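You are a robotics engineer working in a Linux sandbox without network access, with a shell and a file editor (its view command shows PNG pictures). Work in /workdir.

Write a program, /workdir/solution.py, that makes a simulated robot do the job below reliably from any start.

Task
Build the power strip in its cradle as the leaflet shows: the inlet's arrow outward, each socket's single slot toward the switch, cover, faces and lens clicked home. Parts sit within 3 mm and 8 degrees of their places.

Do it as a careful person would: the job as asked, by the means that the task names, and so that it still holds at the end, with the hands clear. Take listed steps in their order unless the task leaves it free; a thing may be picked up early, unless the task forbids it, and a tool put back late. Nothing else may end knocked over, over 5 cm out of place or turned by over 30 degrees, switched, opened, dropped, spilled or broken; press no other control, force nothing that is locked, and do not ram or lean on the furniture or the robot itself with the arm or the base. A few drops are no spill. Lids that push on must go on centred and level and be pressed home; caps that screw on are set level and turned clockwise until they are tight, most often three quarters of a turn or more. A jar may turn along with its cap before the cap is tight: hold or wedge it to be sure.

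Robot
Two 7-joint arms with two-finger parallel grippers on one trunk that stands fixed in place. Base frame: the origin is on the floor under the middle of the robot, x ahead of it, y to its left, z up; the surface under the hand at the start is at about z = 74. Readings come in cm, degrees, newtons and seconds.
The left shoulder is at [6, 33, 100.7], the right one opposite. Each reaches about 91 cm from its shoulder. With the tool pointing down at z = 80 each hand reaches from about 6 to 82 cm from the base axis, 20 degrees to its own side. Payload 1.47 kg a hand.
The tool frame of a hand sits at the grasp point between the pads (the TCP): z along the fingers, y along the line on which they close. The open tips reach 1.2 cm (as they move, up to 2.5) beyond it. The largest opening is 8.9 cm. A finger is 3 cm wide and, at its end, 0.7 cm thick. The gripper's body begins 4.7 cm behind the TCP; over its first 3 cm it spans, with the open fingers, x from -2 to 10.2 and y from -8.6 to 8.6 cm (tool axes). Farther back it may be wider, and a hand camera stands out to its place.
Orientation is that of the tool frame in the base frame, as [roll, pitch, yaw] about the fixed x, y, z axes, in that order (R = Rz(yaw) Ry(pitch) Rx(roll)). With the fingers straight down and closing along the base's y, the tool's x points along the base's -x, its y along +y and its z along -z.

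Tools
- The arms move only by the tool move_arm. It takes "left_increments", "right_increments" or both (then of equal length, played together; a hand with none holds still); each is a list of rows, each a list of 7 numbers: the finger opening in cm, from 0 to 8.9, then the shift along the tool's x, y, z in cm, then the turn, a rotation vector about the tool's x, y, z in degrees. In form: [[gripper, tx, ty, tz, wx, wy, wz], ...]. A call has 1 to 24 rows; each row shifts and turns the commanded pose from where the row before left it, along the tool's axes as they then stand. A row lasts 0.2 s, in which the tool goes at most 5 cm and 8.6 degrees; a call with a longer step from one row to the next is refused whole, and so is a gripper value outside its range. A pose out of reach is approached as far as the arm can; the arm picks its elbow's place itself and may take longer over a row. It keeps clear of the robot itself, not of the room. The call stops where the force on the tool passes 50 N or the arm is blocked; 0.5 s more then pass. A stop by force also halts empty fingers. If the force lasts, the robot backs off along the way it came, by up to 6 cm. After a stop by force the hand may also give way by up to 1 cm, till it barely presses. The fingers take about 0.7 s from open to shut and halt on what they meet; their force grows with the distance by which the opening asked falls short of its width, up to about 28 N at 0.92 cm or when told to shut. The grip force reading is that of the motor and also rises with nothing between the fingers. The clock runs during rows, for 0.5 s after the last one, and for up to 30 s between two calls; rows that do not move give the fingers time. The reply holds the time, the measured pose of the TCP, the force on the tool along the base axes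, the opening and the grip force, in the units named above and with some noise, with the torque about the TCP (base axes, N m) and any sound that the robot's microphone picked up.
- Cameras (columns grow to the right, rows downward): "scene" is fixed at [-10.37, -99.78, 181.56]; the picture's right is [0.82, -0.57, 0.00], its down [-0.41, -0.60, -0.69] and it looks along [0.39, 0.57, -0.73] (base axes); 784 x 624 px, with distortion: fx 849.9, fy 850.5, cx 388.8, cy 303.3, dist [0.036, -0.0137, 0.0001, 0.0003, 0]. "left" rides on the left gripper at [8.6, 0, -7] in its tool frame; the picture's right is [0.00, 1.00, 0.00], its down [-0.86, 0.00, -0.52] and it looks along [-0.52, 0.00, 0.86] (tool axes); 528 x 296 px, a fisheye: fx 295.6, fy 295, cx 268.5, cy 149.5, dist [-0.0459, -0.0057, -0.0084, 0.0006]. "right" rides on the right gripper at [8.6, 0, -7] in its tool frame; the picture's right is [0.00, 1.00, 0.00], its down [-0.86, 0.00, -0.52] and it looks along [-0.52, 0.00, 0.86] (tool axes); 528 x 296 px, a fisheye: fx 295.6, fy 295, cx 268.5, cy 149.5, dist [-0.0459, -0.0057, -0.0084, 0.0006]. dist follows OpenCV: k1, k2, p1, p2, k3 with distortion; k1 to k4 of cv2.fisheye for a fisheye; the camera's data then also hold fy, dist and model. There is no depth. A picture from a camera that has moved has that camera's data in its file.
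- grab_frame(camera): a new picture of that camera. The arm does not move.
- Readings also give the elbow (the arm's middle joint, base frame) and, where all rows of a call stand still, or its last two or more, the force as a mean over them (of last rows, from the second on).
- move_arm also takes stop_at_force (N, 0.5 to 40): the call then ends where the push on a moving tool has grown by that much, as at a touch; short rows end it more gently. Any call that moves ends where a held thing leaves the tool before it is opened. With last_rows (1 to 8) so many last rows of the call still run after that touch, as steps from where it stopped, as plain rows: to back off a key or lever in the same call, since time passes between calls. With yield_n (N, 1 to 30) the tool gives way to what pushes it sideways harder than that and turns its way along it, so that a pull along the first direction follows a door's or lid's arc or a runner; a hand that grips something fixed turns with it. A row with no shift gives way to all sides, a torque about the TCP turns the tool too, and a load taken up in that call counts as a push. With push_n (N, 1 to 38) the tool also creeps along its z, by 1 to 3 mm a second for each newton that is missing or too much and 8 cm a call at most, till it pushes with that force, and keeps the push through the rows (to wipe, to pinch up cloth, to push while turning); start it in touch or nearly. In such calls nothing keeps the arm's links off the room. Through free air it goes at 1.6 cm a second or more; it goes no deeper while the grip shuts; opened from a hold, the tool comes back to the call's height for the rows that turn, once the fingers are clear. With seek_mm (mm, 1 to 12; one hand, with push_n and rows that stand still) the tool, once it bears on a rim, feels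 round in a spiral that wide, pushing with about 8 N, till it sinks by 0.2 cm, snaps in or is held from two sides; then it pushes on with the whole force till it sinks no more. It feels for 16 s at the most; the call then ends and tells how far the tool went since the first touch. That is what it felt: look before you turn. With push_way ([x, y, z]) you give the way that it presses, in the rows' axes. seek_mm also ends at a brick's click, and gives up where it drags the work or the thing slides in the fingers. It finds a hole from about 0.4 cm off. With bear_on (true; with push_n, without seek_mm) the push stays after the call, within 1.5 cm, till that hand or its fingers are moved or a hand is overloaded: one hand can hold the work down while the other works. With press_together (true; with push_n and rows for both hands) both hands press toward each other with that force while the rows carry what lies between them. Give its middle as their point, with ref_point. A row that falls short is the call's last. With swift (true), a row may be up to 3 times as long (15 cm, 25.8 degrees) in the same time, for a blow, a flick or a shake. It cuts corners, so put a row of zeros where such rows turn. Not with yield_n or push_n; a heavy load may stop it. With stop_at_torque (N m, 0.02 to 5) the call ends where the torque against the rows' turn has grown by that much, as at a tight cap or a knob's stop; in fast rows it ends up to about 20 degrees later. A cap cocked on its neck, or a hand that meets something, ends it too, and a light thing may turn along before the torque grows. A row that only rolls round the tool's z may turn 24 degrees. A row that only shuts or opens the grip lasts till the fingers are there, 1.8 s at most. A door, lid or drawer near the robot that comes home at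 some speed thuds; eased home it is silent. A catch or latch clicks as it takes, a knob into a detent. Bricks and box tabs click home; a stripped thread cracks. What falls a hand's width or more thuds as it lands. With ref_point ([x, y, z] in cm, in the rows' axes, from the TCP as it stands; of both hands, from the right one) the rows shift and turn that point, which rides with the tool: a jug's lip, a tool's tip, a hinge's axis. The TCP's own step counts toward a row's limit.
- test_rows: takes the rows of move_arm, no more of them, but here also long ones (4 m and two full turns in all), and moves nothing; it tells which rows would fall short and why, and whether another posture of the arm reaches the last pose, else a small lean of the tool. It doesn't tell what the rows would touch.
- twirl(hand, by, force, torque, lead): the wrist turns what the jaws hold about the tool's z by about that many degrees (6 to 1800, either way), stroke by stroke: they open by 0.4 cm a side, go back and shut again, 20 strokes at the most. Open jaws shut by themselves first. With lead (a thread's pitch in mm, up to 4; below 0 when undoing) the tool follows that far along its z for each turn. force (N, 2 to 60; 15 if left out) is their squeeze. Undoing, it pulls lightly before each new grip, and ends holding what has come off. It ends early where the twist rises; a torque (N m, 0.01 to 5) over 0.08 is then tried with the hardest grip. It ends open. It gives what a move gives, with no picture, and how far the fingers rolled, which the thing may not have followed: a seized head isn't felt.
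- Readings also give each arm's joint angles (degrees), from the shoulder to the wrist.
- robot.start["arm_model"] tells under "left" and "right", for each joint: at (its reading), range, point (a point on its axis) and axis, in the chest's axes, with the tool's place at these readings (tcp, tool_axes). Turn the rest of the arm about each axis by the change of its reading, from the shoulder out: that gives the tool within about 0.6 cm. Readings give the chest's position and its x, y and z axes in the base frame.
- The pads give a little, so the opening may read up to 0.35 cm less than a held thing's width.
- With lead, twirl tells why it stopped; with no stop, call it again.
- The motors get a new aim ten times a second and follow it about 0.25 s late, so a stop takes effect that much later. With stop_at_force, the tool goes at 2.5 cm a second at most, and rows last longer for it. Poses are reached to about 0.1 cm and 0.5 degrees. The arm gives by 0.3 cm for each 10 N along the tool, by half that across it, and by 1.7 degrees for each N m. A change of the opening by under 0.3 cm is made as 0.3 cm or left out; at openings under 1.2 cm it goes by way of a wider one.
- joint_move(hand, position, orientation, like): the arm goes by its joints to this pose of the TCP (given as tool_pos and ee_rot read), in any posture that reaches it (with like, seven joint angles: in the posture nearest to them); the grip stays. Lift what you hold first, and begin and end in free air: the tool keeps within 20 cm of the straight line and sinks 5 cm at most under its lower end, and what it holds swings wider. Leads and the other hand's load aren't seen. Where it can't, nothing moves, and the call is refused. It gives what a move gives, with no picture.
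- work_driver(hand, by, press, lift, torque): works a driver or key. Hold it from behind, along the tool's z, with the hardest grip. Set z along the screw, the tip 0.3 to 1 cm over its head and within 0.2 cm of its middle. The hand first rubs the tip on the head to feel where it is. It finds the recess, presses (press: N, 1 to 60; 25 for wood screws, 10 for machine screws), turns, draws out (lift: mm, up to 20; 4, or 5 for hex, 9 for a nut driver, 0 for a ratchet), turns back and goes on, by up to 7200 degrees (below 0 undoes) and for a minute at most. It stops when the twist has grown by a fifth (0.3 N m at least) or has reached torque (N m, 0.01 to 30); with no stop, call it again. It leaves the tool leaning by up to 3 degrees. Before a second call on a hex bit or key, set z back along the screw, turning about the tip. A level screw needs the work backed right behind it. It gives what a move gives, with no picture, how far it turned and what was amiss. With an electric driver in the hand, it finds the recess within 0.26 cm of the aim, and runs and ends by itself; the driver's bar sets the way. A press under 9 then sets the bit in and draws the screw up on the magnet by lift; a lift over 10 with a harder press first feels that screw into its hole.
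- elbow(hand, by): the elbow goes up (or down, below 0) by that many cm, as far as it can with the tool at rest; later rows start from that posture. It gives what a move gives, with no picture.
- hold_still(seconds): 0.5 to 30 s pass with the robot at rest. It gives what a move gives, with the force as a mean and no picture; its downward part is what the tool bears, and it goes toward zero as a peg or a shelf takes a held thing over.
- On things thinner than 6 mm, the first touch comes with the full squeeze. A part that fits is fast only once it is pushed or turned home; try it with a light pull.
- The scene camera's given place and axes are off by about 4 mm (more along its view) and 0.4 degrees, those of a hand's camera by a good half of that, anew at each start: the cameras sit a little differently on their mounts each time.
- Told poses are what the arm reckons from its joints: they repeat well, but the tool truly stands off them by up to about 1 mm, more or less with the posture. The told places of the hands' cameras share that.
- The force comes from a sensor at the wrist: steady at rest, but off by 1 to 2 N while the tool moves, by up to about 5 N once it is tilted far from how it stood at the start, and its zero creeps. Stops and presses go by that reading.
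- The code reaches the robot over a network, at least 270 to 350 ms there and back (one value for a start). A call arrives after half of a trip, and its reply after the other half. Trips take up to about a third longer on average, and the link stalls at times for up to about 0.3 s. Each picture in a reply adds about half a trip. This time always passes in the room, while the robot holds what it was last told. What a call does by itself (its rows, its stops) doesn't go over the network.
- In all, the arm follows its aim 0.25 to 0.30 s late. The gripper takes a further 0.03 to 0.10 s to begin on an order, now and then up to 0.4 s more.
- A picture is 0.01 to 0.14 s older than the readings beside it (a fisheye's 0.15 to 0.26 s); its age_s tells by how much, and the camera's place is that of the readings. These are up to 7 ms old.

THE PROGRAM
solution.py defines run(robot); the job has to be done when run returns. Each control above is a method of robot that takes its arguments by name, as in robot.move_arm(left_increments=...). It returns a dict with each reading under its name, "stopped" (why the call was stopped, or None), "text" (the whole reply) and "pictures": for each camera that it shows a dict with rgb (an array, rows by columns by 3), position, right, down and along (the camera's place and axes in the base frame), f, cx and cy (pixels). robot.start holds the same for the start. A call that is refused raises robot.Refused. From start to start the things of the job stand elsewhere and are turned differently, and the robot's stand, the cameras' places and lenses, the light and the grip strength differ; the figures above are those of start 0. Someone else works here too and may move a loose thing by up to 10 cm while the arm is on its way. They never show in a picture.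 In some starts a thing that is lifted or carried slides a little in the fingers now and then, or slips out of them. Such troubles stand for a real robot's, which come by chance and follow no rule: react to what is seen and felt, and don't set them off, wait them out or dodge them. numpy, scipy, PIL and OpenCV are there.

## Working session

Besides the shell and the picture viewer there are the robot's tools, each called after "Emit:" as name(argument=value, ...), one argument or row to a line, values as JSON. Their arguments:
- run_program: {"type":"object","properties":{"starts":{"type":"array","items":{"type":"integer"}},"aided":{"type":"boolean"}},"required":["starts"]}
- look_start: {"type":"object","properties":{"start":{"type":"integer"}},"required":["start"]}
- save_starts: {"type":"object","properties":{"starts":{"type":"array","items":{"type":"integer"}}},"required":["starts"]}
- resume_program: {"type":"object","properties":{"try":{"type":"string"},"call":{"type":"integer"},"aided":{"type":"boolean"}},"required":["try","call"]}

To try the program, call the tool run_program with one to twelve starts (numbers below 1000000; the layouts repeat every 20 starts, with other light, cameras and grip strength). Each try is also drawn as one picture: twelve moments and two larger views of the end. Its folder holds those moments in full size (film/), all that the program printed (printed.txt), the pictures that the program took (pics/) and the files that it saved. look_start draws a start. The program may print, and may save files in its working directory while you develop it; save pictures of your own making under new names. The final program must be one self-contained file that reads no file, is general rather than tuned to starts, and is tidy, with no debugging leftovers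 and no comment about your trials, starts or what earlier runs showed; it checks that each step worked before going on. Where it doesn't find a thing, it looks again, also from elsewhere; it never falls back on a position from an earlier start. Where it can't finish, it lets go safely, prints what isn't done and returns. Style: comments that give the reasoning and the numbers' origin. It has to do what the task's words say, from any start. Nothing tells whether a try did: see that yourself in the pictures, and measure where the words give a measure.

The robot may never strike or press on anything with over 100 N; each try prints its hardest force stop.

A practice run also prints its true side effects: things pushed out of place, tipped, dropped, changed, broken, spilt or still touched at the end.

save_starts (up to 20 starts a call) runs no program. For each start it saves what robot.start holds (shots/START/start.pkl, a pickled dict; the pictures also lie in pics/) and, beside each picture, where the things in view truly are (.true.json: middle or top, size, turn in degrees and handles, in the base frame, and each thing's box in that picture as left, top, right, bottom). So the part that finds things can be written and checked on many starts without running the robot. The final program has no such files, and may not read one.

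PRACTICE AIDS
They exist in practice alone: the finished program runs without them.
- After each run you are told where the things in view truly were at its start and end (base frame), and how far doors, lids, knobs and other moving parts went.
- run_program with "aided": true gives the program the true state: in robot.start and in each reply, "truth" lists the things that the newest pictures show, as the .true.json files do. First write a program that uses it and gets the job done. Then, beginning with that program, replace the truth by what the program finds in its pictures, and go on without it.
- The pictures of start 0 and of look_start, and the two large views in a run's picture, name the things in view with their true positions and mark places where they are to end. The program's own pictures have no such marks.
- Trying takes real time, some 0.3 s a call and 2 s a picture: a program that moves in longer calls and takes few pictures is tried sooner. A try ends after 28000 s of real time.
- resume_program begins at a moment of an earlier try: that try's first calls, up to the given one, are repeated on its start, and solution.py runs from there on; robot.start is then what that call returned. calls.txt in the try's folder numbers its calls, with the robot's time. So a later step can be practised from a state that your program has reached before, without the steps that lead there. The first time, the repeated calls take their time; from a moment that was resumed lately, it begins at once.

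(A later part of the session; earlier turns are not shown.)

```bash
cd /workdir && cat src/a_base.py src/b_vision.py src/c_parts.py
```

```text
import collections
import copy
import functools
import itertools

import cv2
import numpy as np
from scipy import ndimage
from scipy.spatial import ConvexHull
from scipy.spatial.transform import Rotation

# --------------------------------------------------------------------------------------------------
# Poses are 4 x 4 matrices; lengths are in cm and angles in degrees.
# --------------------------------------------------------------------------------------------------

inv = np.linalg.inv
norm = np.linalg.norm


def shift(x=0.0, y=0.0, z=0.0):
    T = np.eye(4)
    T[:3, 3] = x, y, z
    return T


def turn(x=0.0, y=0.0, z=0.0):
    """The pose turned by a rotation vector."""
    T = np.eye(4)
    T[:3, :3] = cv2.Rodrigues(np.radians(np.array([x, y, z], float)))[0]
    return T


def twist(v):
    """Six numbers (shift, rotation vector) as a pose."""
    return shift(*v[:3]) @ turn(*v[3:])


def untwist(T):
    return np.r_[T[:3, 3], Rotation.from_matrix(T[:3, :3]).as_rotvec(degrees=True)]


def apply(T, points):
    return np.asarray(points, float) @ T[:3, :3].T + T[:3, 3]


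def wrap(angle):
    return (angle + 180.0) % 360.0 - 180.0


def heading(T):
    """The turn about the vertical, read from the y axis, which a lean of the tool leaves level."""
    return np.degrees(np.arctan2(-T[0, 1], T[1, 1]))


def tool_pose(position, yaw, lean=0.0):
    """Fingers down. At yaw 0 the camera is on the -x side; a lean above 0 lifts it over the tips."""
    return shift(*position) @ turn(z=yaw) @ turn(y=180.0 + lean)


def lean_of(T):
    R = (turn(z=-heading(T)) @ T)[:3, :3]
    return np.degrees(np.arctan2(-R[0, 2], -R[2, 2]))


# --------------------------------------------------------------------------------------------------
# Seeing: the edges of a known shape are fitted to the edges in the pictures
# --------------------------------------------------------------------------------------------------

def box(sx, sy, z0, z1, x=0.0, y=0.0, bevel=(0, 0, 0, 0), bevel_height=0.0):
    """The corners of a box; bevel draws its top in on the -x, +x, -y and +y side."""
    xs, ys = (x - sx / 2, x + sx / 2), (y - sy / 2, y + sy / 2)
    top = itertools.product((xs[0] + bevel[0], xs[1] - bevel[1]), (ys[0] + bevel[2], ys[1] - bevel[3]), (z1,))
    return np.array(list(itertools.product(xs, ys, (z0, z1 - bevel_height))) + list(top))


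def drum(radius, z0, z1, sides=20):
    a = np.arange(sides) * 2 * np.pi / sides
    return np.array([(radius * np.cos(t), radius * np.sin(t), z) for t in a for z in (z0, z1)])


def hidden(planes, eye, points):
    """Which points lie behind or inside one of the convex solids given by their planes (solids, n, 4)."""
    at_points = planes[..., :3] @ points.T.astype(np.float32) + planes[..., 3:]
    rate = (planes[..., :3] @ eye.astype(np.float32) + planes[..., 3])[..., None] - at_points
    cross = -at_points / np.where(np.abs(rate) < 1e-6, 1e-6, rate)
    enter = np.where(rate <= -1e-6, cross, 0).max(1)
    leave = np.where(rate > -1e-6, cross, 1).min(1)
    return (enter < leave).any(0)


class Shape:
    """Convex solids, and points along their edges and round the polygons printed on the first one."""

    def __init__(self, solids, prints=(), step=0.15, plain=(), rounding=0.0):
        """Solids numbered in plain only hide things; rounding is the radius of the first solid's edges."""
        self.solids, self.prints, self.settings = solids, prints, (step, plain, rounding)
        corners = np.vstack(solids)
        self.low, self.high = corners.min(0), corners.max(0)
        hulls = [ConvexHull(s) for s in solids]
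        faces = [np.unique(h.equations.round(5), axis=0) for h in hulls]
        most = max(map(len, faces))
        planes = np.array([np.vstack([f] + [f[:1]] * (most - len(f))) for f in faces], np.float32)
        self.planes = planes + np.float32([0, 0, 0, 0.012])  # drawn in, so that no edge hides itself
        self.bounds = np.float32([np.c_[np.vstack([np.eye(3), -np.eye(3)]), np.r_[-self.high, self.low]]])
        edges = []
        for p in prints:
            out = faces[0][np.argmax(faces[0] @ np.append(p.mean(0), 1)), :3]
            edges += [(a, b, out, out, -1) for a, b in zip(p, np.roll(p, 1, 0))]
        for k, h in enumerate(hulls):
            for i, j in zip(np.repeat(np.arange(len(h.simplices)), 3), h.neighbors.ravel()):
                n1, n2 = h.equations[i, :3], h.equations[j, :3]
                if i < j and n1 @ n2 < 0.9999 and k not in plain:
                    edges.append((*h.points[np.intersect1d(h.simplices[i], h.simplices[j])], n1, n2, k))
        rows = []
        for number, (a, b, n1, n2, k) in enumerate(edges):
            length = norm(b - a)
            margin = min(0.08, length / 2)  # corners are blurred
            n = max(int((length - 2 * margin) / step) + 1, 3 * (k < 0))
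            for t in margin + (np.arange(n) + 0.5) / n * (length - 2 * margin):
                rows.append(np.r_[a + (b - a) * t / length, (b - a) / length, n1, n2, k, number])
        rows = np.array(rows).reshape(-1, 14)
        # Where an edge runs in or along another solid there is no line to be seen.
        inside = (planes[..., :3] @ rows[:, :3].T + planes[..., 3:]).max(1) < 0.01
        rows = rows[(inside.sum(0) <= 1) | (rows[:, 12] < 0)]
        self.points, self.tangents, self.side1, self.side2 = np.split(rows[:, :12], 4, axis=1)
        self.edge_number = rows[:, 13].astype(int)
        self.rounding = rounding * (rows[:, 12:13] == 0)
        # The facets of a round thing show only at its outline.
        self.smooth = ((self.side1 * self.side2).sum(1) > 0.9) & (rows[:, 12] >= 0)

    def placed(self, T):
        return Shape([apply(T, s) for s in self.solids], [apply(T, p) for p in self.prints], *self.settings)

    def visible(self, eye):
        """The edge points seen from eye (in the shape's own frame): their numbers and where they show."""
        sight = eye - self.points
        front1, front2 = (sight * self.side1).sum(1) > 0, (sight * self.side2).sum(1) > 0
        index = np.flatnonzero(np.where(self.smooth, front1 != front2, front1 | front2))
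        index = index[~hidden(self.planes, eye, self.points[index])]
        # A rounded edge shows where the sight line grazes it, or else half way round.
        corner = (self.side1 + self.side2)[index]
        graze = np.cross(self.tangents[index], sight[index])
        graze *= np.sign((graze * corner).sum(1, keepdims=True))
        out = np.where((front1 != front2)[index, None], graze, corner)
        out /= norm(out, axis=1, keepdims=True) + 1e-9
        return index, self.points[index] + self.rounding[index] * (out - corner)

    def distance(self, points, enough=2.0):
        """How near the nearest of the points (in the shape's own frame) comes, if nearer than enough."""
        near = points[((points > self.low - enough) & (points < self.high + enough)).all(1)]
        away = (self.planes[..., :3] @ near.T.astype(np.float32) + self.planes[..., 3:]).max(1)
        return away.min(initial=enough)


def gap(a, pose_a, b, pose_b):
    """The room between two shapes, up to 2 cm; below zero where they cut into each other."""
    T = inv(pose_a) @ pose_b
    return min(a.distance(apply(T, b.points)), b.distance(apply(inv(T), a.points)))


def sample(image, uv):
    """The image's values at pixel places of any shape."""
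    flat = uv.reshape(-1, 2).astype(np.float32)
    grid = np.resize(flat, (len(flat) // 256 + 1, 256, 2))
    values = cv2.remap(image, grid, None, cv2.INTER_LINEAR, borderMode=cv2.BORDER_REPLICATE)
    return values.reshape(grid.shape[0] * 256, -1)[:len(flat)].reshape(uv.shape[:-1] + image.shape[2:])


UNLIKELY = 0.008  # the support that a fit must gain to stray by one standard deviation


def clearness(contrast):
    """From 0 for the grain of a picture (2 grey levels a pixel) to 1 for any plain edge."""
    return np.clip((contrast - 2.0) / 10.0, 0, 1)


def told_pose(picture):
    T = shift(*picture["position"])
    T[:3, :3] = Rotation.from_matrix(np.array([picture["right"], picture["down"], picture["along"]]).T).as_matrix()
    return T


class View:
    """One picture. arm.lens is the error of the camera's told place, which calibrating finds."""

    def __init__(self, picture, arm):
        self.arm, self.data = arm, picture
        self.rgb = np.asarray(picture["rgb"])[..., :3]
        self.image = cv2.GaussianBlur(self.rgb.astype(np.float32), (0, 0), 0.6)
        self.told = told_pose(picture)
        self.tool = self.told @ inv(arm.mount)
        self.fingers = finger_shape(round(arm.width, 1))
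        self.screens = [(self.fingers, self.tool)]  # what may stand in front of the thing looked at

    @property
    def pose(self):
        return self.told @ twist(self.arm.lens)

    def pixels(self, q):
        """Points in the camera's frame to pixels, by OpenCV's fisheye model."""
        c, k = self.data, self.data["dist"]
        r = np.hypot(q[..., 0], q[..., 1]) + 1e-9
        a = np.minimum(np.arctan2(r, q[..., 2]), 1.35)  # the polynomial turns back beyond that
        b = a * a
        s = a * (1 + b * (k[0] + b * (k[1] + b * (k[2] + b * k[3])))) / r
        return np.stack([q[..., 0] * s * c["f"] + c["cx"], q[..., 1] * s * c["fy"] + c["cy"]], -1)

    def project(self, points):
        return self.pixels(apply(inv(self.pose), points))

    def within(self, uv, margin=4):
        rows, columns = self.rgb.shape[:2]
        return ((uv > margin) & (uv < (columns - 1 - margin, rows - 1 - margin))).all(-1)

    def behind(self, things):
        """The same view, knowing that these things hide what lies behind them."""
        view = copy.copy(self)
        view.screens = self.screens + [(t.kind.shape, t.pose) for t in things]
        return view

    def screened(self, points):
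        """Which points (base frame) are behind the screens."""
        behind = np.zeros(len(points), bool)
        eye = self.pose[:3, 3]
        for shape, pose in self.screens:
            back = inv(pose)
            local, local_eye = apply(back, points), apply(back, eye)
            near = np.flatnonzero(hidden(shape.bounds, local_eye, local) & ~behind)
            behind[near] = hidden(shape.planes, local_eye, local[near])
        return behind

    def slopes(self, uv, normal, reach):
        """How steeply the colour changes along each normal, at every half pixel within reach."""
        steps = np.arange(-2 * int(np.ceil(reach)) - 1, 2 * int(np.ceil(reach)) + 2) / 2
        along = normal[:, ::-1] * (1, -1)
        line = uv[:, None] + steps[None, :, None] * normal[:, None]
        profile = sum(sample(self.image, line + s * along[:, None]) for s in (-1.0, 0.0, 1.0)) / 3
        return steps[1:-1], norm(profile[:, 2:] - profile[:, :-2], axis=-1)

    def edge_offsets(self, uv, normal, reach):
        """How far along each normal the likeliest edge lies (pixels), and its contrast."""
        steps, slope = self.slopes(uv, normal, reach + 1)
        before, peak, after = slope[:, :-2], slope[:, 1:-1], slope[:, 2:]
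        merit = np.sqrt(peak) * np.exp(-(steps[1:-1] / reach) ** 2) * ((peak >= before) & (peak > after))
        best = (np.arange(len(uv)), merit.argmax(1))
        bend = np.minimum(before[best] - 2 * peak[best] + after[best], -1e-6)
        offset = steps[1:-1][best[1]] + np.clip(0.25 * (before[best] - after[best]) / bend, -0.5, 0.5)
        return offset, peak[best] * (merit[best] > 0)

    def likely_offsets(self, uv, normal, moves):
        """Up to four unlike ways to move the points together onto edges, the best first.

        moves holds their pixels per standard deviation of each unknown. Thin walls have edges side by
        side, where the nearest is often the wrong one, so many moves are drawn and the best are improved.
        """
        ways, sizes, _ = np.linalg.svd(moves, full_matrices=False)
        moves = (ways * sizes)[:, sizes > 0.2 * np.sqrt(len(uv))]
        some = slice(None, None, len(uv) // 250 + 1)
        steps, slope = self.slopes(uv[some], normal[some], min(45.0, 3 + 2.5 * norm(moves, axis=1).max()))
        peaks = clearness(slope) * (slope >= ndimage.maximum_filter1d(slope, 3))
        random = np.random.default_rng(0)
        tries = np.zeros((1, moves.shape[1]))
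        for count, scatter, blur in ((3000, 1.0, 2.0), (40, 0.25, 1.3), (40, 0.08, 1.0)):
            field = np.max([np.roll(peaks, i, 1) * np.exp(-(i / 2 / blur) ** 2) for i in range(-6, 7)], axis=0)
            near = tries + scatter * random.standard_normal((count, *tries.shape))
            near[0] = tries
            index = np.clip(np.rint(2 * (near @ moves[some].T - steps[0])).astype(int), 0, len(steps) - 1)
            merit = field[np.arange(len(field)), index].mean(-1) - UNLIKELY * (near ** 2).sum(-1)
            if len(tries) == 1:
                tries = near[np.argsort(-merit[:, 0])[:30], 0]
            else:
                tries = near[merit.argmax(0), np.arange(30)][np.argsort(-merit.max(0))]
        found = []
        for offsets in tries @ moves.T:
            if all(np.abs(offsets - other).max() > 2.5 for other in found):
                found.append(offsets)
        return found[:4]


def seen_edges(view, shape, in_camera):
    """The shape's edge points that the view shows: numbers, places, pixels and normals in the picture."""
    index, local = shape.visible(inv(in_camera)[:3, 3])
    points = apply(in_camera, local)
    uv = view.pixels(points)
    along = view.pixels(points + 0.01 * shape.tangents[index] @ in_camera[:3, :3].T) - uv
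    length = norm(along, axis=1)
    keep = view.within(uv) & (length * norm(points, axis=1) > 0.003 * view.data["f"])  # not seen end on
    keep[keep] = ~view.screened(apply(view.pose, points[keep]))
    return index[keep], local[keep], uv[keep], along[keep, ::-1] * (1, -1) / length[keep, None]


def support(view, uv, normal):
    """For each point: 1 where a clear edge runs through it, down to 0."""
    if len(uv) == 0:
        return np.zeros(0)
    offset, contrast = view.edge_offsets(uv, normal, 2)
    return clearness(contrast) * np.exp(-offset ** 2)


def linearised(terms, x):
    """For each picture: its view, the edge points' pixels and normals, and how they move with x."""
    for _, group in itertools.groupby(terms, lambda term: id(term[0].image)):
        rows = []
        for view, shape, place in group:
            T = place(x)
            _, local, uv, normal = seen_edges(view, shape, T)
            if len(uv):
                moved = np.array([apply(place(x + dx), local) for dx in np.eye(len(x)) * 1e-3])
                rows.append((uv, normal, ((view.pixels(moved) - uv) * normal).sum(-1).T * 1e3))
        if rows:
            yield (view, *map(np.vstack, zip(*rows)))


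def stepped(x, spread, J, miss, weight, scales):
    """One step of least squares that heeds the less a point, the farther it stays beyond the scale."""
    step = np.zeros(len(x))
    for scale in scales:
        w = weight / (1 + ((miss - J @ step) / scale) ** 2) ** 2
        step = np.linalg.solve(J.T @ (J * w[:, None]) + np.diag(spread ** -2.0), J.T @ (w * miss) - x / spread ** 2)
    return x + step


def refined(terms, spread, x):
    """From x to the nearest edges. Gives the new x and the mean support."""
    for reach in (2.5, 1.5, 1.5):
        seen = [(J, *view.edge_offsets(uv, normal, reach)) for view, uv, normal, J in linearised(terms, x)]
        if not seen:
            return x, 0.0
        J, miss, contrast = map(np.concatenate, zip(*seen))
        weight, last = clearness(contrast), x
        x = stepped(x, spread, J, miss, weight, [0.35 * reach] * 4)
    return x, (weight * np.exp(-(miss - J @ (x - last)) ** 2)).mean()


def fit_edges(terms, spread, search=True):
    """Find the numbers x that lay the shapes' edges on the pictures' edges; gives x and the mean support.

    Each term is (view, shape, function from x to the shape's pose in the camera's frame); spread is how
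    far each number is expected from zero.
    """
    spread = np.asarray(spread, float)
    starts = [np.zeros(len(spread))]
    seen = list(linearised(terms, starts[0])) if search else []
    for misses in zip(*(view.likely_offsets(uv, normal, J * spread) for view, uv, normal, J in seen)):
        starts.append(stepped(starts[0], spread, np.vstack([s[3] for s in seen]), np.concatenate(misses),
                              1.0, (100, 8, 4, 2)))
    fits = [refined(terms, spread, x) for x in starts]
    return max(fits, key=lambda fit: fit[1] - UNLIKELY * ((fit[0] / spread) ** 2).sum())


# --------------------------------------------------------------------------------------------------
# The kit. Sizes were taken from hand-camera pictures of the parts. A part's frame has z = 0 at its
# foot and x along the finished strip, with the switch end at -x.
# --------------------------------------------------------------------------------------------------

TABLE, LIGHT, DARK, RED, AMBER, GREEN, TAKEN = 1, 2, 4, 8, 16, 32, 64  # colour classes, as bits
SOCKETS = (-2.6, 2.6, 7.8, 13.0)
INLET_X, SWITCH_X, LAMP_X = -14.2, -10.2, -6.8
RAIL_X, RAIL_Y = 5.01, 1.9
PLATE, FLOOR, RIM, LID = 0.75, 0.3, 1.1, 3.1  # heights of the cradle's plate, the shell's floor and rim, the cover
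SIDES = (-1, 1)


def walls(sx, sy, thick, z0, z1, x=0.0):
    """Four walls round a pocket of sx by sy."""
    return ([box(thick, sy + 2 * thick, z0, z1, x + s * (sx + thick) / 2) for s in SIDES]
            + [box(sx + 2 * thick, thick, z0, z1, x, s * (sy + thick) / 2) for s in SIDES])


def patch(sx, sy, z, x=0.0, y=0.0, angle=0.0):
    """The corners of a rectangle on a level face."""
    corners = [(u * sx / 2, v * sy / 2, 0) for u, v in ((-1, -1), (1, -1), (1, 1), (-1, 1))]
    return apply(shift(x, y, z) @ turn(z=angle), corners)


class Kind:
    """One sort of thing: its edges, its coloured patches, and how it can be taken.

    It is looked for where its telltale colours show. turns is how many ways round it looks the same.
    A grip is (turn of the hand from closing along the part's y, width between the pads, height of the
    fingertips over its foot, place along its x); spare grips serve only to bring it nearer.
    """

    def __init__(self, name, shape, paint, telltale=None, count=1, turns=2, grips=(), spare_grips=()):
        self.name, self.shape, self.paint, self.telltale = name, shape, paint, telltale or paint[0][1]
        self.count, self.turns, self.grips, self.spare_grips = count, turns, list(grips), list(spare_grips)
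        self.size = shape.high - shape.low
        self.length = self.size.max()
        self.middle = (shape.high + shape.low) / 2
        self.part, self.lie = self, np.eye(4)  # the kind that it is when upright, and that one's pose in this
        self.toppled = []  # the ways in which it may come to lie after a fall, each a kind of its own

    def may_topple(self, tilt, turns, angles):
        """Add a way to lie. angles are the turns of a hand whose lean can tip it toward its feet."""
        corners = apply(tilt, np.vstack(self.shape.solids))
        low, high = corners.min(0), corners.max(0)
        lie, size = shift(*-(low + high)[:2] / 2, -low[2]) @ tilt, high - low
        grips = [(a, size[1 - a // 90 % 2], max(0.1, min(size[2] / 2 - 0.1, 0.25), size[2] - 2.0), 0) for a in angles]
        kind = Kind("toppled " + self.name, self.shape.placed(lie), [(apply(lie, c), colour) for c, colour in self.paint],
                    self.telltale, turns=turns, grips=grips)
        kind.part, kind.lie = self, lie
        self.toppled.append(kind)


def cradle_kind():
    plate, mark = box(38.0, 9.2, 0, PLATE), patch(1.17, 0.77, PLATE, -10.0, -4.0)
    guides = [box(0.6, 6.8, PLATE, 1.45, s * 16.35, 0, (0.2 * (s > 0), 0.2 * (s < 0), 0, 0), 0.2) for s in SIDES]
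    guides += [box(4.75, 0.55, PLATE, 1.45, s * 13.88, u * 3.125, (0, 0, 0.2 * (u > 0), 0.2 * (u < 0)), 0.2)
               for s in SIDES for u in SIDES]
    shape = Shape([plate] + guides, [mark], step=0.3, rounding=0.08)
    return Kind("cradle", shape, [(plate, LIGHT)] + [(g, DARK | LIGHT) for g in guides] + [(mark, RED)], turns=1)


def shell_kind():
    solids = [box(31.9, 5.5, 0.05, FLOOR)] + walls(31.4, 5.0, 0.3, 0.1, RIM)
    pockets = [(2.26, 3.06, 0.82, INLET_X), (2.06, 2.66, 1.04, SWITCH_X), (1.08, 2.28, 1.4, LAMP_X)]
    for sx, sy, top, x in pockets + [(3.05, 2.66, 0.72, x) for x in SOCKETS]:
        solids += walls(sx, sy, 0.23, 0.1, top, x)
    for s in SIDES:
        solids += [box(1.22, 0.24, 0.2, 1.8, x, s * 2.37) for x in (-8.6, 5.4)]  # the cover's catches
        solids += [box(0.82, 0.19, 0.2, RIM, x, s * RAIL_Y + u * 0.345) for x in (0.0, 10.4) for u in SIDES]
        solids += [box(0.21, 0.56, 0.2, RIM, RAIL_X + u * 10.17, s * RAIL_Y) for u in SIDES]
        solids += [box(0.35, 0.35, 0.2, 1.8, u * 15.43, s * 2.34) for u in SIDES]
    return Kind("shell", Shape(solids, step=0.3, plain=[0]), [(box(32.0, 5.6, 0, RIM), LIGHT)], turns=1,
                grips=[(0, 5.6, 0.2, x) for x in (0.0, -2.0, 2.0, -4.5, 4.5)])


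def cover_kind():
    body = box(32.0, 5.6, 0, LID)
    holes = [patch(3.6, 3.2, LID, x) for x in SOCKETS]
    holes += [patch(0.92, 0.92, LID, LAMP_X), patch(2.19, 2.78, LID, SWITCH_X)]
    paint = [(body, LIGHT)] + [(h, TABLE | DARK) for h in holes]
    return Kind("cover", Shape([body], holes, step=0.3, rounding=0.3), paint, turns=1,
                grips=[(0, 5.6, 1.2, x) for x in (0.0, -2.0, 2.0, -4.5, 4.5)])


def plain_kind(name, paint, prints=(), rounding=0.0, **more):
    """A thing whose coloured solids are all there is to its shape."""
    solids = [corners for corners, _ in paint if np.ptp(corners[:, 2]) > 0]
    return Kind(name, Shape(solids, prints, step=0.3 if np.ptp(solids[0][:, 0]) > 9 else 0.12, rounding=rounding),
                paint, **more)


METAL = AMBER | DARK | GREEN  # brass mirrors the table from the side
ARROW = np.array([(-0.77, 0, 3.0), (0.65, -0.66, 3.0), (0.65, 0.66, 3.0)])
SLOTS = [patch(0.89, 0.26, 1.48, -0.79)] + [patch(0.89, 0.26, 1.48, 0.51, s * 0.75, -30 * s) for s in SIDES]
COPPER = [patch(1.2, 0.4, 1.7, x) for x in (-7.8, -2.6, 2.6, 7.8)]  # over a rail's top edge, 0.9 cm down its sides
COPPER += [patch(1.2, 0.9, s * 0.2, x, 1.25)[:, [0, 2, 1]] for x in (-7.8, -2.6, 2.6, 7.8) for s in SIDES]
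ON_REST = [shift(0, s * RAIL_Y, 0.4) for s in SIDES]

CRADLE, SHELL, COVER = cradle_kind(), shell_kind(), cover_kind()
# A rail is taken beside the shell's catch at its middle, and no deeper than the shell's rim allows.
RAIL = plain_kind("rail", [(box(20.0, 0.4, 0, 1.7), METAL)], COPPER, telltale=AMBER, count=2,
                  grips=[(0, 0.4, 0.95, x) for x in (-2.2, 2.2, -2.8, 2.8)])
REST = plain_kind("rail rest", [(box(10.0, 5.55, 0, 0.42), METAL)]
                  + [(box(1.2, 5.6, 0.42, 1.08, s * 4.4), METAL) for s in SIDES])
RACK = plain_kind("rails on their rest", REST.paint + [(apply(T, RAIL.paint[0][0]), METAL) for T in ON_REST],
                  telltale=AMBER)
INLET = plain_kind("inlet", [(box(2.2, 3.0, 0, 3.0), DARK), (ARROW, LIGHT)], [ARROW], turns=1,
                   grips=[(90, 2.2, 1.6, 0), (0, 3.0, 1.6, 0)])
SWITCH = plain_kind("switch", [(box(2.0, 2.6, 0, 4.03, 0, 0, (0.2,) * 4, 0.2), DARK), (box(1.5, 2.1, 4.03, 4.4), RED)],
                    telltale=DARK | RED, grips=[(0, 2.6, 2.2, 0), (90, 2.0, 2.4, 0)])
RESISTOR = plain_kind("resistor", [(drum(0.5, -1.0, 1.0)[:, [0, 2, 1]] + (0, 0, 0.5), RED)],
                      grips=[(90, 1.0, 0.27, 0)], spare_grips=[(0, 3.8, 0.15, 0)])
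BLOCK = plain_kind("contact block", [(box(3.0, 2.6, 0, 1.7), DARK | AMBER)]
                   + [(w, DARK) for w in walls(1.68, 2.22, 0.2, 1.7, 2.04)] + [(box(1.0, 2.68, 0.7, 1.6), METAL)],
                   telltale=DARK, count=4, grips=[(90, 3.0, 0.85, 0), (0, 2.65, 0.5, 0)])
SHUTTER = plain_kind("shutter", [(box(1.41, 2.01, 0.05, 1.2, 0, 0, (0.15,) * 4, 0.17), AMBER)], count=4,
                     grips=[(0, 2.0, 0.55, 0), (90, 1.4, 0.55, 0)])
FACE = plain_kind("socket face", [(box(4.42, 4.2, 0.63, 1.48), LIGHT), (box(3.5, 3.1, 0, 0.63), LIGHT | DARK)], SLOTS,
                  rounding=0.18, count=4, turns=1, grips=[(0, 4.2, 0.87, 0), (90, 4.4, 0.87, 0)])
LENS = plain_kind("lens", [(drum(0.755, 0.64, 1.44), GREEN), (drum(0.41, 0, 0.64), GREEN | DARK)], turns=12,
                  grips=[(a, 1.5, 0.8, 0) for a in range(0, 180, 30)])
SMALL_KINDS = (INLET, SWITCH, RESISTOR, BLOCK, SHUTTER, FACE, LENS)
RAIL.may_topple(turn(x=90), 1, [0])
for part in (INLET, SWITCH, BLOCK, SHUTTER, FACE, LENS):
    for side in range(0, 360 // part.turns, 90):
        part.may_topple(turn(y=-90) @ turn(z=side), 1, [0])  # on a side, with its foot toward +x
    part.may_topple(turn(x=180), part.turns, range(0, 360, 90))  # on its head


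class Thing:
    def __init__(self, kind, pose, seen_from=0.0):
        self.kind, self.pose = kind, pose
        self.seen_from = seen_from  # how far off the camera was that told what it is; 0 if that is certain
        self.doubtful = False  # found where a part that may have toppled is missing
        self.loose = kind is not CRADLE

    @property
    def middle(self):
        return apply(self.pose, self.kind.middle)

    def moved(self, x):
        """Its pose after a shift and a turn about its middle (six numbers, base axes)."""
        return shift(*self.middle) @ twist(x) @ shift(*-self.middle) @ self.pose


# --------------------------------------------------------------------------------------------------
# The hand, in the tool's frame. Sizes are the task's, filled in from the other hand's pictures.
# --------------------------------------------------------------------------------------------------

def tip_reach(width):
    """How far the tips stand beyond the TCP: they swing on 5.47 cm links (found by touch)."""
    return 2.54 - 5.47 + np.sqrt(5.47 ** 2 - (width / 2 - 0.95) ** 2)


def finger_solids(width, more=0.0):
    """Pad, rib and links of both fingers, all grown by more."""
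    tip, solids = tip_reach(width), []
    for s in SIDES:
        def slab(wide, inner, outer, z):
            return [(x * (wide + more), s * (width / 2 + y), tip + z + more)
                    for x in SIDES for y in (inner - more, outer + more)]
        solids += [slab(1.5, 0, 0.68, 0) + slab(1.5, 0, 0.68, -4.5),
                   slab(1.2, 0.6, 1.3, -1.0) + slab(1.2, 0.6, 1.3, -4.5),
                   slab(1.9, 0.1, 1.6, -3.9) + slab(1.9, -0.3, 5.2 - 0.12 * width, -6.6)]
    return [np.array(s) for s in solids]


@functools.lru_cache(None)
def finger_shape(width):
    """What the fingers hide from the camera, with a margin for its blur and its mounting."""
    return Shape(finger_solids(width, 0.15), step=0.5)


@functools.lru_cache(None)
def hand_shape(width):
    body = [box(4.0, 17.2, -9.0, -5.2), box(7.2, 11.2, -14.0, -4.7), box(3.0, 6.0, -14.0, -9.0, -5.0),
            box(7.0, 5.0, -11.0, -5.2, 6.8), box(10.0, 10.0, -30.0, -14.0)]
    return Shape(finger_solids(width) + body, step=0.4)
```

```bash
cd /workdir && cat src/d_find.py src/e_arm.py
```

```text
# --------------------------------------------------------------------------------------------------
# Finding things: their coloured outlines are tried on a picture that is laid out on the table top
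# --------------------------------------------------------------------------------------------------

def colour_classes(image):
    """One class for each pixel. The blue table top serves as the grey card for the colour cast."""
    blue = image[(image[..., 2] > 1.5 * image[..., 0]) & (image[..., 2] > 50)]
    if len(blue) > 3000:
        image = image * (np.float32([57, 92, 129]) / np.median(blue, 0))
    r, g, b = image.transpose(2, 0, 1)
    tests = [(b > 1.5 * r) & (b > 1.15 * g) & (b > 62), (r > 1.85 * g) & (r > 70), (g > 1.4 * r) & (g > 1.15 * b),
             (r > 1.45 * b) & (g > 1.15 * b), image.max(2) < 88]
    labels = np.select(tests, [TABLE, RED, GREEN, AMBER, DARK], LIGHT).astype(np.uint8)
    fringe = (labels == LIGHT) & grown(labels == TABLE, 2)  # a strong colour blurred into the blue looks grey
    for colour in (RED, GREEN, AMBER):
        labels[fringe & grown(labels == colour, 1)] = colour
    return labels


def grown(mask, pixels):
    size = 2 * int(round(pixels)) + 1
    return cv2.dilate(mask.astype(np.uint8), cv2.getStructuringElement(cv2.MORPH_ELLIPSE, (size, size))) > 0


NO_EDGE = 0.2  # support under this speaks against an edge
Match = collections.namedtuple("Match", "gain share table in_view free thing")


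class TopView:
    """A view's colour classes as a camera in its place would see them looking straight down.

    Columns go along the base's x, rows along its y; 0 stands for what the picture does not show.
    """
    HALF, FOCAL = 330, 220.0  # pixels; sight lines flatter than 34 degrees are left out

    def __init__(self, view, level):
        self.view, self.level, self.eye = view, level, view.pose[:3, 3]
        self.scale = self.FOCAL / (self.eye[2] - level)  # pixels to the cm on the table
        labels = colour_classes(view.image)
        for solid in view.fingers.solids:
            corners = view.project(apply(view.tool, solid)).astype(np.int32)
            cv2.fillConvexPoly(labels, cv2.convexHull(corners), 0)
        labels[grown(labels == 0, 4)] = 0
        grid = np.dstack(np.meshgrid(*[np.arange(2 * self.HALF)] * 2))
        uv = view.project(self.on_table(grid)).astype(np.float32)
        self.labels = cv2.remap(labels, uv, None, cv2.INTER_NEAREST)
        self.inside = np.zeros(self.labels.shape, np.uint8)
        top = cv2.morphologyEx((self.labels == TABLE).astype(np.uint8), cv2.MORPH_OPEN, np.ones((5, 5)))
        if top.any():
            cv2.fillConvexPoly(self.inside, cv2.convexHull(cv2.findNonZero(top)), 1)

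    def on_table(self, pixels):
        xy = (np.asarray(pixels) - self.HALF) / self.scale + self.eye[:2]
        return np.concatenate([xy, np.full_like(xy[..., :1], self.level)], -1)

    def cast(self, points):
        d = points - self.eye
        return d[..., :2] / np.maximum(-d[..., 2:], 1.0) * self.FOCAL + self.HALF

    def paint(self, thing, step=1, margin=0):
        """The thing's colours as they should show, at every step-th pixel, and where that patch begins."""
        solids = [apply(thing.pose, corners) for corners, _ in thing.kind.paint]
        shadows = [self.cast(s) for s in solids]
        low = np.floor(np.vstack(shadows).min(0)).astype(int) - margin * step
        size = ((np.vstack(shadows).max(0) - low) // step).astype(int) + margin + 2
        fine = np.zeros(3 * size[::-1], np.uint8)
        eye = apply(inv(thing.pose), self.eye)
        for n, ((corners, colour), shadow) in enumerate(zip(thing.kind.paint, shadows)):
            behind = n > 0 and hidden(thing.kind.shape.planes[:1], eye, corners.mean(0)[None])[0]
            layer = np.zeros_like(fine)
            cv2.fillConvexPoly(layer, cv2.convexHull(((shadow - low) * 48 / step + 16).astype(np.int32)), 1, shift=4)
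            fine[(layer > 0) & ((fine == 0) | (not behind))] = colour
        return fine[1::3, 1::3], low

    def covers(self, thing):
        return norm(thing.middle - self.eye) < 2.2 * (self.eye[2] - self.level) + thing.kind.length / 2

    def take(self, thing):
        """Mark the thing's pixels as accounted for."""
        if self.covers(thing):
            patch, low = self.paint(thing, margin=8)
            rows, columns = np.nonzero(grown(patch > 0, min(8, 1 + 0.25 * self.scale)))
            rows, columns = (np.clip(a, 0, 2 * self.HALF - 1) for a in (rows + low[1], columns + low[0]))
            self.labels[rows, columns] = np.where(self.labels[rows, columns] > TABLE, TAKEN, self.labels[rows, columns])

    def match(self, thing, radius=0.0, detail=6.0):
        """Slide the thing by up to radius to where its colours fit best, at about detail pixels to the cm.

        gain is the cm2 of the right colour less those of a wrong one, and share that as a part of its
        outline. in_view is the part of it that the picture covers; table is the part of that, and free the
        part of its rim, where the table shows.
        """
        step = max(1, int(round(self.scale / detail)))
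        rim = 1 + int(0.4 * self.scale / step + thing.kind.length / 25)
        patch, low = self.paint(thing, step, rim + 3)
        slack = int(np.ceil(radius * self.scale / step))
        window = np.c_[step * np.eye(2), low - slack * step], [n + 2 * slack for n in patch.shape[::-1]]
        seen, inside = (cv2.warpAffine(image, *window, flags=cv2.INTER_NEAREST | cv2.WARP_INVERSE_MAP)
                        for image in (self.labels, self.inside))
        known = (seen > 0) & (seen != TAKEN)

        def tally(values, mask):
            return cv2.matchTemplate(values.astype(np.float32), mask.astype(np.float32), cv2.TM_CCORR)

        # Colour that goes on past the outline counts against the thing; its marks count double.
        ring, main = grown(patch > 0, rim) & (patch == 0), thing.kind.paint[0][1]
        gain = -0.5 * tally(known & (seen != TABLE) & (inside > 0), ring)
        for colour in {colour for _, colour in thing.kind.paint}:
            gain += tally(known * np.where(seen & colour > 0, 1, -1), patch == colour) * (1 if colour & (main | TABLE) else 2)
        row, column = np.unravel_index(gain.argmax(), gain.shape)
        there, inside = (a[row:row + patch.shape[0], column:column + patch.shape[1]] for a in (seen, inside))
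        per_cm = self.FOCAL / (self.eye[2] - thing.middle[2]) / step
        pose = shift((column - slack) / per_cm, (row - slack) / per_cm) @ thing.pose
        area = max(((patch > 0) & (there != TAKEN)).sum(), 0.5 * (patch > 0).sum(), 1)
        beyond = there[grown(patch > 0, rim + 2) & ~ring & (patch == 0) & (inside > 0)]
        body, outline = there[(patch > 0) & (patch & TABLE == 0)], (patch > 0) | ring
        return Match(gain[row, column] / per_cm ** 2, gain[row, column] / area,
                     (body == TABLE).sum() / max((body > 0).sum(), 1), (there[outline] > 0).sum() / max(outline.sum(), 1),
                     np.isin(beyond[beyond > 0], (TABLE, TAKEN)).sum() / max((beyond > 0).sum(), 1),
                     Thing(thing.kind, pose, norm(thing.middle - self.eye)))

    def best_match(self, kind, pixel):
        """The best of all turns of a thing of that kind near the pixel: coarsely first, then finely."""
        long = kind.length > 9
        spot = self.on_table(pixel)
        spot += (self.eye - spot) * kind.middle[2] / (self.eye[2] - self.level)
        thing = Thing(kind, shift(spot[0], spot[1], self.level))
        pitch = 6.0 if long else 20.0
        rounds = [(np.arange(0, 180, pitch), *((9.0, 1.7) if long else (2.5, 4.0))), ((0, 180), 7.0 if long else 0.6, 4.0),
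                  (np.arange(-2, 3) * pitch / 3, 0.6, 4.0 if long else 7.0)]
        for turns, slide, detail in rounds:
            turned = [Thing(kind, thing.moved([0, 0, 0, 0, 0, a])) for a in turns]
            best = max((self.match(t, slide, detail) for t in turned), key=lambda m: m.gain)
            thing = best.thing
            if best.share < 0.2 or best.free < 0.3:
                break
        return best

    def seeds(self, kinds):
        """Places on the table where a colour is not accounted for, with the kinds that could be there."""
        found = []
        for colour in (LIGHT, DARK, AMBER, RED, GREEN):
            blobs = cv2.morphologyEx(((self.labels == colour) & (self.inside > 0)).astype(np.uint8),
                                     cv2.MORPH_OPEN, np.ones((2, 2)))
            count, number, stats, _ = cv2.connectedComponentsWithStats(blobs)
            areas = stats[:, cv2.CC_STAT_AREA] / self.scale ** 2
            for n in np.flatnonzero(areas[1:] > 0.7) + 1:
                pixels = np.argwhere(number == n)[:, ::-1]
                fits = [k for k in kinds if k.telltale & colour and (areas[n] > 4 if k.length > 9 else areas[n] < 70)]
                for group, cell in (([k for k in fits if k.length > 9], 14.0), ([k for k in fits if k.length < 9], 6.0)):
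                    # A large patch may be several things that touch, so it is tried piece by piece.
                    pieces = np.ceil((np.ptp(pixels, axis=0) + 1) / (cell * self.scale))
                    index = ((pixels - pixels.min(0)) * pieces // (np.ptp(pixels, axis=0) + 1)) @ (1, 100)
                    for i in np.unique(index) if group else ():
                        found.append((areas[n] + 1e4 * (cell > 9), colour, pixels[index == i], group))
        return [f[1:] for f in sorted(found, key=lambda f: -f[0])]

    def find(self, kinds):
        """The things of these kinds that lie wholly in view and are not yet accounted for."""
        things = []
        for colour, pixels, group in self.seeds(kinds):
            pixels = pixels[self.labels[pixels[:, 1], pixels[:, 0]] == colour]
            if len(pixels) < 0.7 * self.scale ** 2:
                continue
            matches = [self.best_match(kind, pixels.mean(0)) for kind in group]
            best = max(matches, key=lambda m: m.gain * (m.share > 0.3 and m.free > 0.3))
            long = best.thing.kind.length > 9
            if all(np.greater((best.share, best.in_view, best.free), (0.6, 0.92, 0.75) if long else (0.3, 0.98, 0.55))):
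                thing = sharpened([best.thing], [self.view])
                edges = edge_support(self.view, thing)
                dbg_find(self.view, thing, best, edges)  #D
                # The less sure the colours are, the more of the edges have to be there.
                if len(edges) > 12 and edges.mean() > max(0.35, (1.3 if long else 1.0) - best.share):
                    things.append(thing)
                    self.take(thing)
        return things


def fit_thing(thing, view, slack=0.35, height=0.0):
    """The thing moved so that its edges lie on the picture's: its ends by about slack, and height in z."""
    yaw, tilt = np.minimum(8.0, np.degrees(1.4 * np.array([slack, height]) / thing.kind.length))
    back = inv(view.pose)
    x, _ = fit_edges([(view, thing.kind.shape, lambda x: back @ thing.moved(x))],
                     np.maximum([slack, slack, height, tilt, tilt, yaw], 1e-4))
    return Thing(thing.kind, thing.moved(x), thing.seen_from)


def edge_support(view, thing):
    return support(view, *seen_edges(view, thing.kind.shape, inv(view.pose) @ thing.pose)[2:])


def shows(view, thing):
    """Whether the picture has the thing's edges: a true fit scores 0.5 to 0.9, a false one under 0.3."""
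    points = edge_support(view, thing)
    return len(points) > 12 and points.mean() > 0.38


def sharpened(things, views):
    """The likeliest of the things in its likeliest turn, fitted to the first view.

    Outlines hardly tell turns and ways to lie apart, but pockets, holes, slots, bevels and the arrow do.
    """
    tries = []
    for thing in things:
        for angle in range(0, 360 // thing.kind.turns, 180 if thing.kind.length > 9 else 90):
            first = fit_thing(Thing(thing.kind, thing.moved([0, 0, 0, 0, 0, angle]), thing.seen_from), views[0])
            fits = [first] + [fit_thing(first, view) for view in views[1:]]
            tries.append((sum((edge_support(*pair) - NO_EDGE).sum() for pair in zip(views, fits)), first))
    dbg_tries(tries, views)  #D
    return max(tries, key=lambda pair: pair[0])[1]


# --------------------------------------------------------------------------------------------------
# The arms
# --------------------------------------------------------------------------------------------------

OPEN = 8.9


class Trouble(Exception):
    """A step did not work out; the text says how."""


class Kinematics:
    """One arm, from robot.start["arm_model"], used with its elbow straight up (third joint at 0)."""

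    def __init__(self, start, hand):
        model = start["arm_model"][hand]
        chest = np.eye(4)
        chest[:3, :3] = np.array(start["chest axes"], float).T
        chest[:3, 3] = start["chest position"]
        self.at = np.array(model["at"], float)
        self.limits = np.array(model["range"], float)
        self.points = apply(chest, model["point"])
        self.axes = np.array(model["axis"], float) @ chest[:3, :3].T
        self.axes /= norm(self.axes, axis=1, keepdims=True)
        self.tool = shift(*model["tcp"])
        self.tool[:3, :3] = Rotation.from_matrix(np.array(model["tool_axes"], float).T).as_matrix()
        self.tool = chest @ self.tool
        self.shoulder = self.points[0]

    def forward(self, q):
        """The tool's pose, and a point and the axis of each joint."""
        steps = Rotation.from_rotvec(self.axes * np.radians(q - self.at)[:, None]).as_matrix()
        T, points, axes = np.eye(4), np.zeros((7, 3)), np.zeros((7, 3))
        for i, step in enumerate(steps):
            points[i], axes[i] = apply(T, self.points[i]), T[:3, :3] @ self.axes[i]
            T[:3, 3] = points[i] - T[:3, :3] @ step @ self.points[i]
            T[:3, :3] = T[:3, :3] @ step
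        return T @ self.tool, points, axes

    def azimuth(self, T):
        d = T[:3, 3] - self.shoulder
        return np.degrees(np.arctan2(d[1], d[0]))

    def solve(self, T):
        """Joint angles for the pose, or None (damped least squares from a half-bent arm)."""
        q = np.array([self.azimuth(T) * self.axes[0, 2], 0, 0, 100, 0, 80, 0.0])
        now, _, axes = self.forward(q)
        q[6] = wrap((heading(T) - heading(now)) * np.sign(axes[6, 2]))
        for _ in range(20):
            now, points, axes = self.forward(q)
            error = np.r_[T[:3, 3] - now[:3, 3], 30 * cv2.Rodrigues(T[:3, :3] @ now[:3, :3].T)[0][:, 0]]
            if norm(error) < 0.05:
                return wrap(q)
            J = np.vstack([np.cross(axes, now[:3, 3] - points).T, 30 * axes.T])
            J[:, 2] = 0
            step = np.degrees(J.T @ np.linalg.solve(J @ J.T + 0.5 * np.eye(6), error))
            q += step * min(1.0, 25 / np.abs(step).max())
        return None

    def reaches(self, T, spare=1.0):
        """Whether all joints stay inside their range, with degrees to spare for a drifted elbow.

        The elbow is straight at 23 degrees, and the wrist would flip round where its bend passes 0. The
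        robot halts a wrist that comes within some 9 cm of the line through its shoulders.
        """
        if abs(wrap(heading(T) - self.azimuth(T))) < 14 * spare:
            return False
        q, margins = self.solve(T), spare * np.array([10, 5, 0, 4, 10, 5, 17])
        if q is None or (q < self.limits[:, 0] + margins).any() or (q > self.limits[:, 1] - margins).any():
            return False
        wrist = self.forward(q)[1][5] - self.shoulder * (1, 0, 0)
        return q[3] > 28 + 12 * spare and q[5] > 4 + 6 * spare and (wrist[0] > 11 + 3 * spare or abs(wrist[1]) > 52)


def reading_pose(reply, hand):
    T = shift(*reply[hand + "_tool_pos"])
    T[:3, :3] = Rotation.from_euler("xyz", reply[hand + "_ee_rot"], degrees=True).as_matrix()
    return T


def between(a, b, step=4.8):
    """Poses from a to b on a straight line, in steps that one row can take."""
    move, rotation = b[:3, 3] - a[:3, 3], untwist(inv(a) @ b)[3:]
    n = int(max(norm(move) / step, norm(rotation) / 8.2)) + 1
    return [shift(*(move * i / n)) @ a @ turn(*(rotation * i / n)) for i in range(1, n + 1)]


class Arm:
    def __init__(self, robot, hand):
        self.robot, self.hand = robot, hand
        self.side = 1 if hand == "left" else -1
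        self.kinematics = Kinematics(robot.start, hand)
        self.lens = np.zeros(6)
        self.load = None  # (thing, its pose in the tool's frame) while the fingers hold it
        self.held_width = 0.0
        self.snapped = False  # whether a snap has been heard since the last grasp
        self.read(robot.start)
        self.aim, self.opening = self.pose, min(self.width, OPEN)
        self.mount = inv(self.pose) @ told_pose(robot.start["pictures"][hand])

    def read(self, reply):
        self.reply, self.pose = reply, reading_pose(reply, self.hand)
        self.width = reply[self.hand + "_gripper_width"]
        self.force = np.array(reply[self.hand + "_wrist_force"], float)  #D
        self.snapped |= "snap" in str(reply.get("heard"))
        self.joints = np.array(reply[self.hand + "_joint angles"], float)

    def look(self):
        return View(self.robot.grab_frame(camera=self.hand)["pictures"][self.hand], self)

    def play(self, poses, **options):
        """Send the tool through the poses, one row each. Gives the reason if it was stopped."""
        steps = [untwist(inv(a) @ b) for a, b in zip([self.aim] + poses, poses)]
        for first in range(0, len(steps), 24):
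            rows = [[float(v) for v in (self.opening, *step)] for step in steps[first:first + 24]]
            self.read(self.robot.move_arm(**{self.hand + "_increments": rows}, **options))
            self.aim = poses[first + len(rows) - 1]
            dbg_move(self, rows, options)  #D
            off = untwist(inv(self.pose) @ self.aim)
            stopped = self.reply["stopped"] or (norm(off[:3]) > 1.2 or norm(off[3:]) > 3) and "the arm fell short"
            if stopped:
                break
        # Rows count from the commanded pose, which is not told. The arm leaves steps under 0.08 cm and
        # 0.5 degrees for later, so that much of the difference from the reading is still owed.
        if stopped and "stop_at_force" in options:
            self.aim = shift(z=self.pose[2, 3] - self.aim[2, 3]) @ self.aim
        elif stopped:
            self.aim = self.pose
        elif norm(steps[-1][:3]) > 0.1:
            self.aim = self.pose @ turn(*np.clip(off[3:], -0.4, 0.4))
        if self.load and (self.width < self.held_width - 0.25 or "left the tool" in str(stopped)):
            kind, self.load, self.aim = self.load[0].kind, None, self.pose
            raise Trouble(f"the {kind.name} slipped out of the fingers")
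        return stopped

    def go(self, poses, **options):
        """The same where nothing should be in the way."""
        stopped = self.play(poses, **options)
        if stopped:
            raise Trouble(f"the {self.hand} hand was stopped: {stopped}")

    def rise(self, by):
        self.go(between(self.aim, shift(z=by) @ self.aim, 2.5))

    def grip(self, opening):
        self.opening = float(np.clip(opening, 0.0, OPEN))
        self.play([self.aim])

    def sink(self, T, force, beyond=0.0, step=0.5):
        """Line up over T and go down to it, or beyond it, till the push has grown by force.

        Gives how far above T the tool is then.
        """
        over = shift(z=self.aim[2, 3] - T[2, 3] - 0.15) @ T
        self.play(between(self.aim, over) + between(over, shift(z=-beyond) @ T, step), stop_at_force=force)
        return self.pose[2, 3] - T[2, 3]

    def swing(self, T):
        """To the pose by the joints, which also puts the elbow back on top. For an empty hand, high up."""
        angles = Rotation.from_matrix(T[:3, :3]).as_euler("xyz", degrees=True)
        self.read(self.robot.joint_move(hand=self.hand, position=T[:3, 3].tolist(), orientation=angles.tolist(),
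                                        like=self.kinematics.solve(T).tolist()))
        dbg("swing", self.hand, self.joints, self.reply["stopped"])  #D
        self.aim = self.pose

    def lift_elbow(self):
        """The elbow drifts sideways as the hand turns; on top it is clear of the table and the other arm."""
        if abs(self.joints[2]) > 35:
            self.read(self.robot.elbow(hand=self.hand, by=40.0))
            dbg("elbow", self.joints, (self.pose - self.aim)[:3, 3], self.reply["stopped"])  #D

    def course(self, a, b):
        """Poses from a to b along a straight line, turning the way round that the last joint allows.

        That joint is at its stop where the camera faces the shoulder, so the hand's heading is counted
        from there, 0 to 360, and changes evenly.
        """
        azimuth = self.kinematics.azimuth
        round_a, round_b = ((heading(T) - azimuth(T)) % 360 for T in (a, b))
        path = []
        for t in np.linspace(0, 1, int(norm((b - a)[:3, 3]) / 4.5 + abs(round_b - round_a) / 30) + 2)[1:]:
            T = shift(*(a + (b - a) * t)[:3, 3])
            lean = lean_of(a) + (lean_of(b) - lean_of(a)) * t
            T = b if t == 1 else tool_pose(T[:3, 3], azimuth(T) + round_a + (round_b - round_a) * t, lean)
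            path += between(path[-1] if path else a, T)
        return path
```

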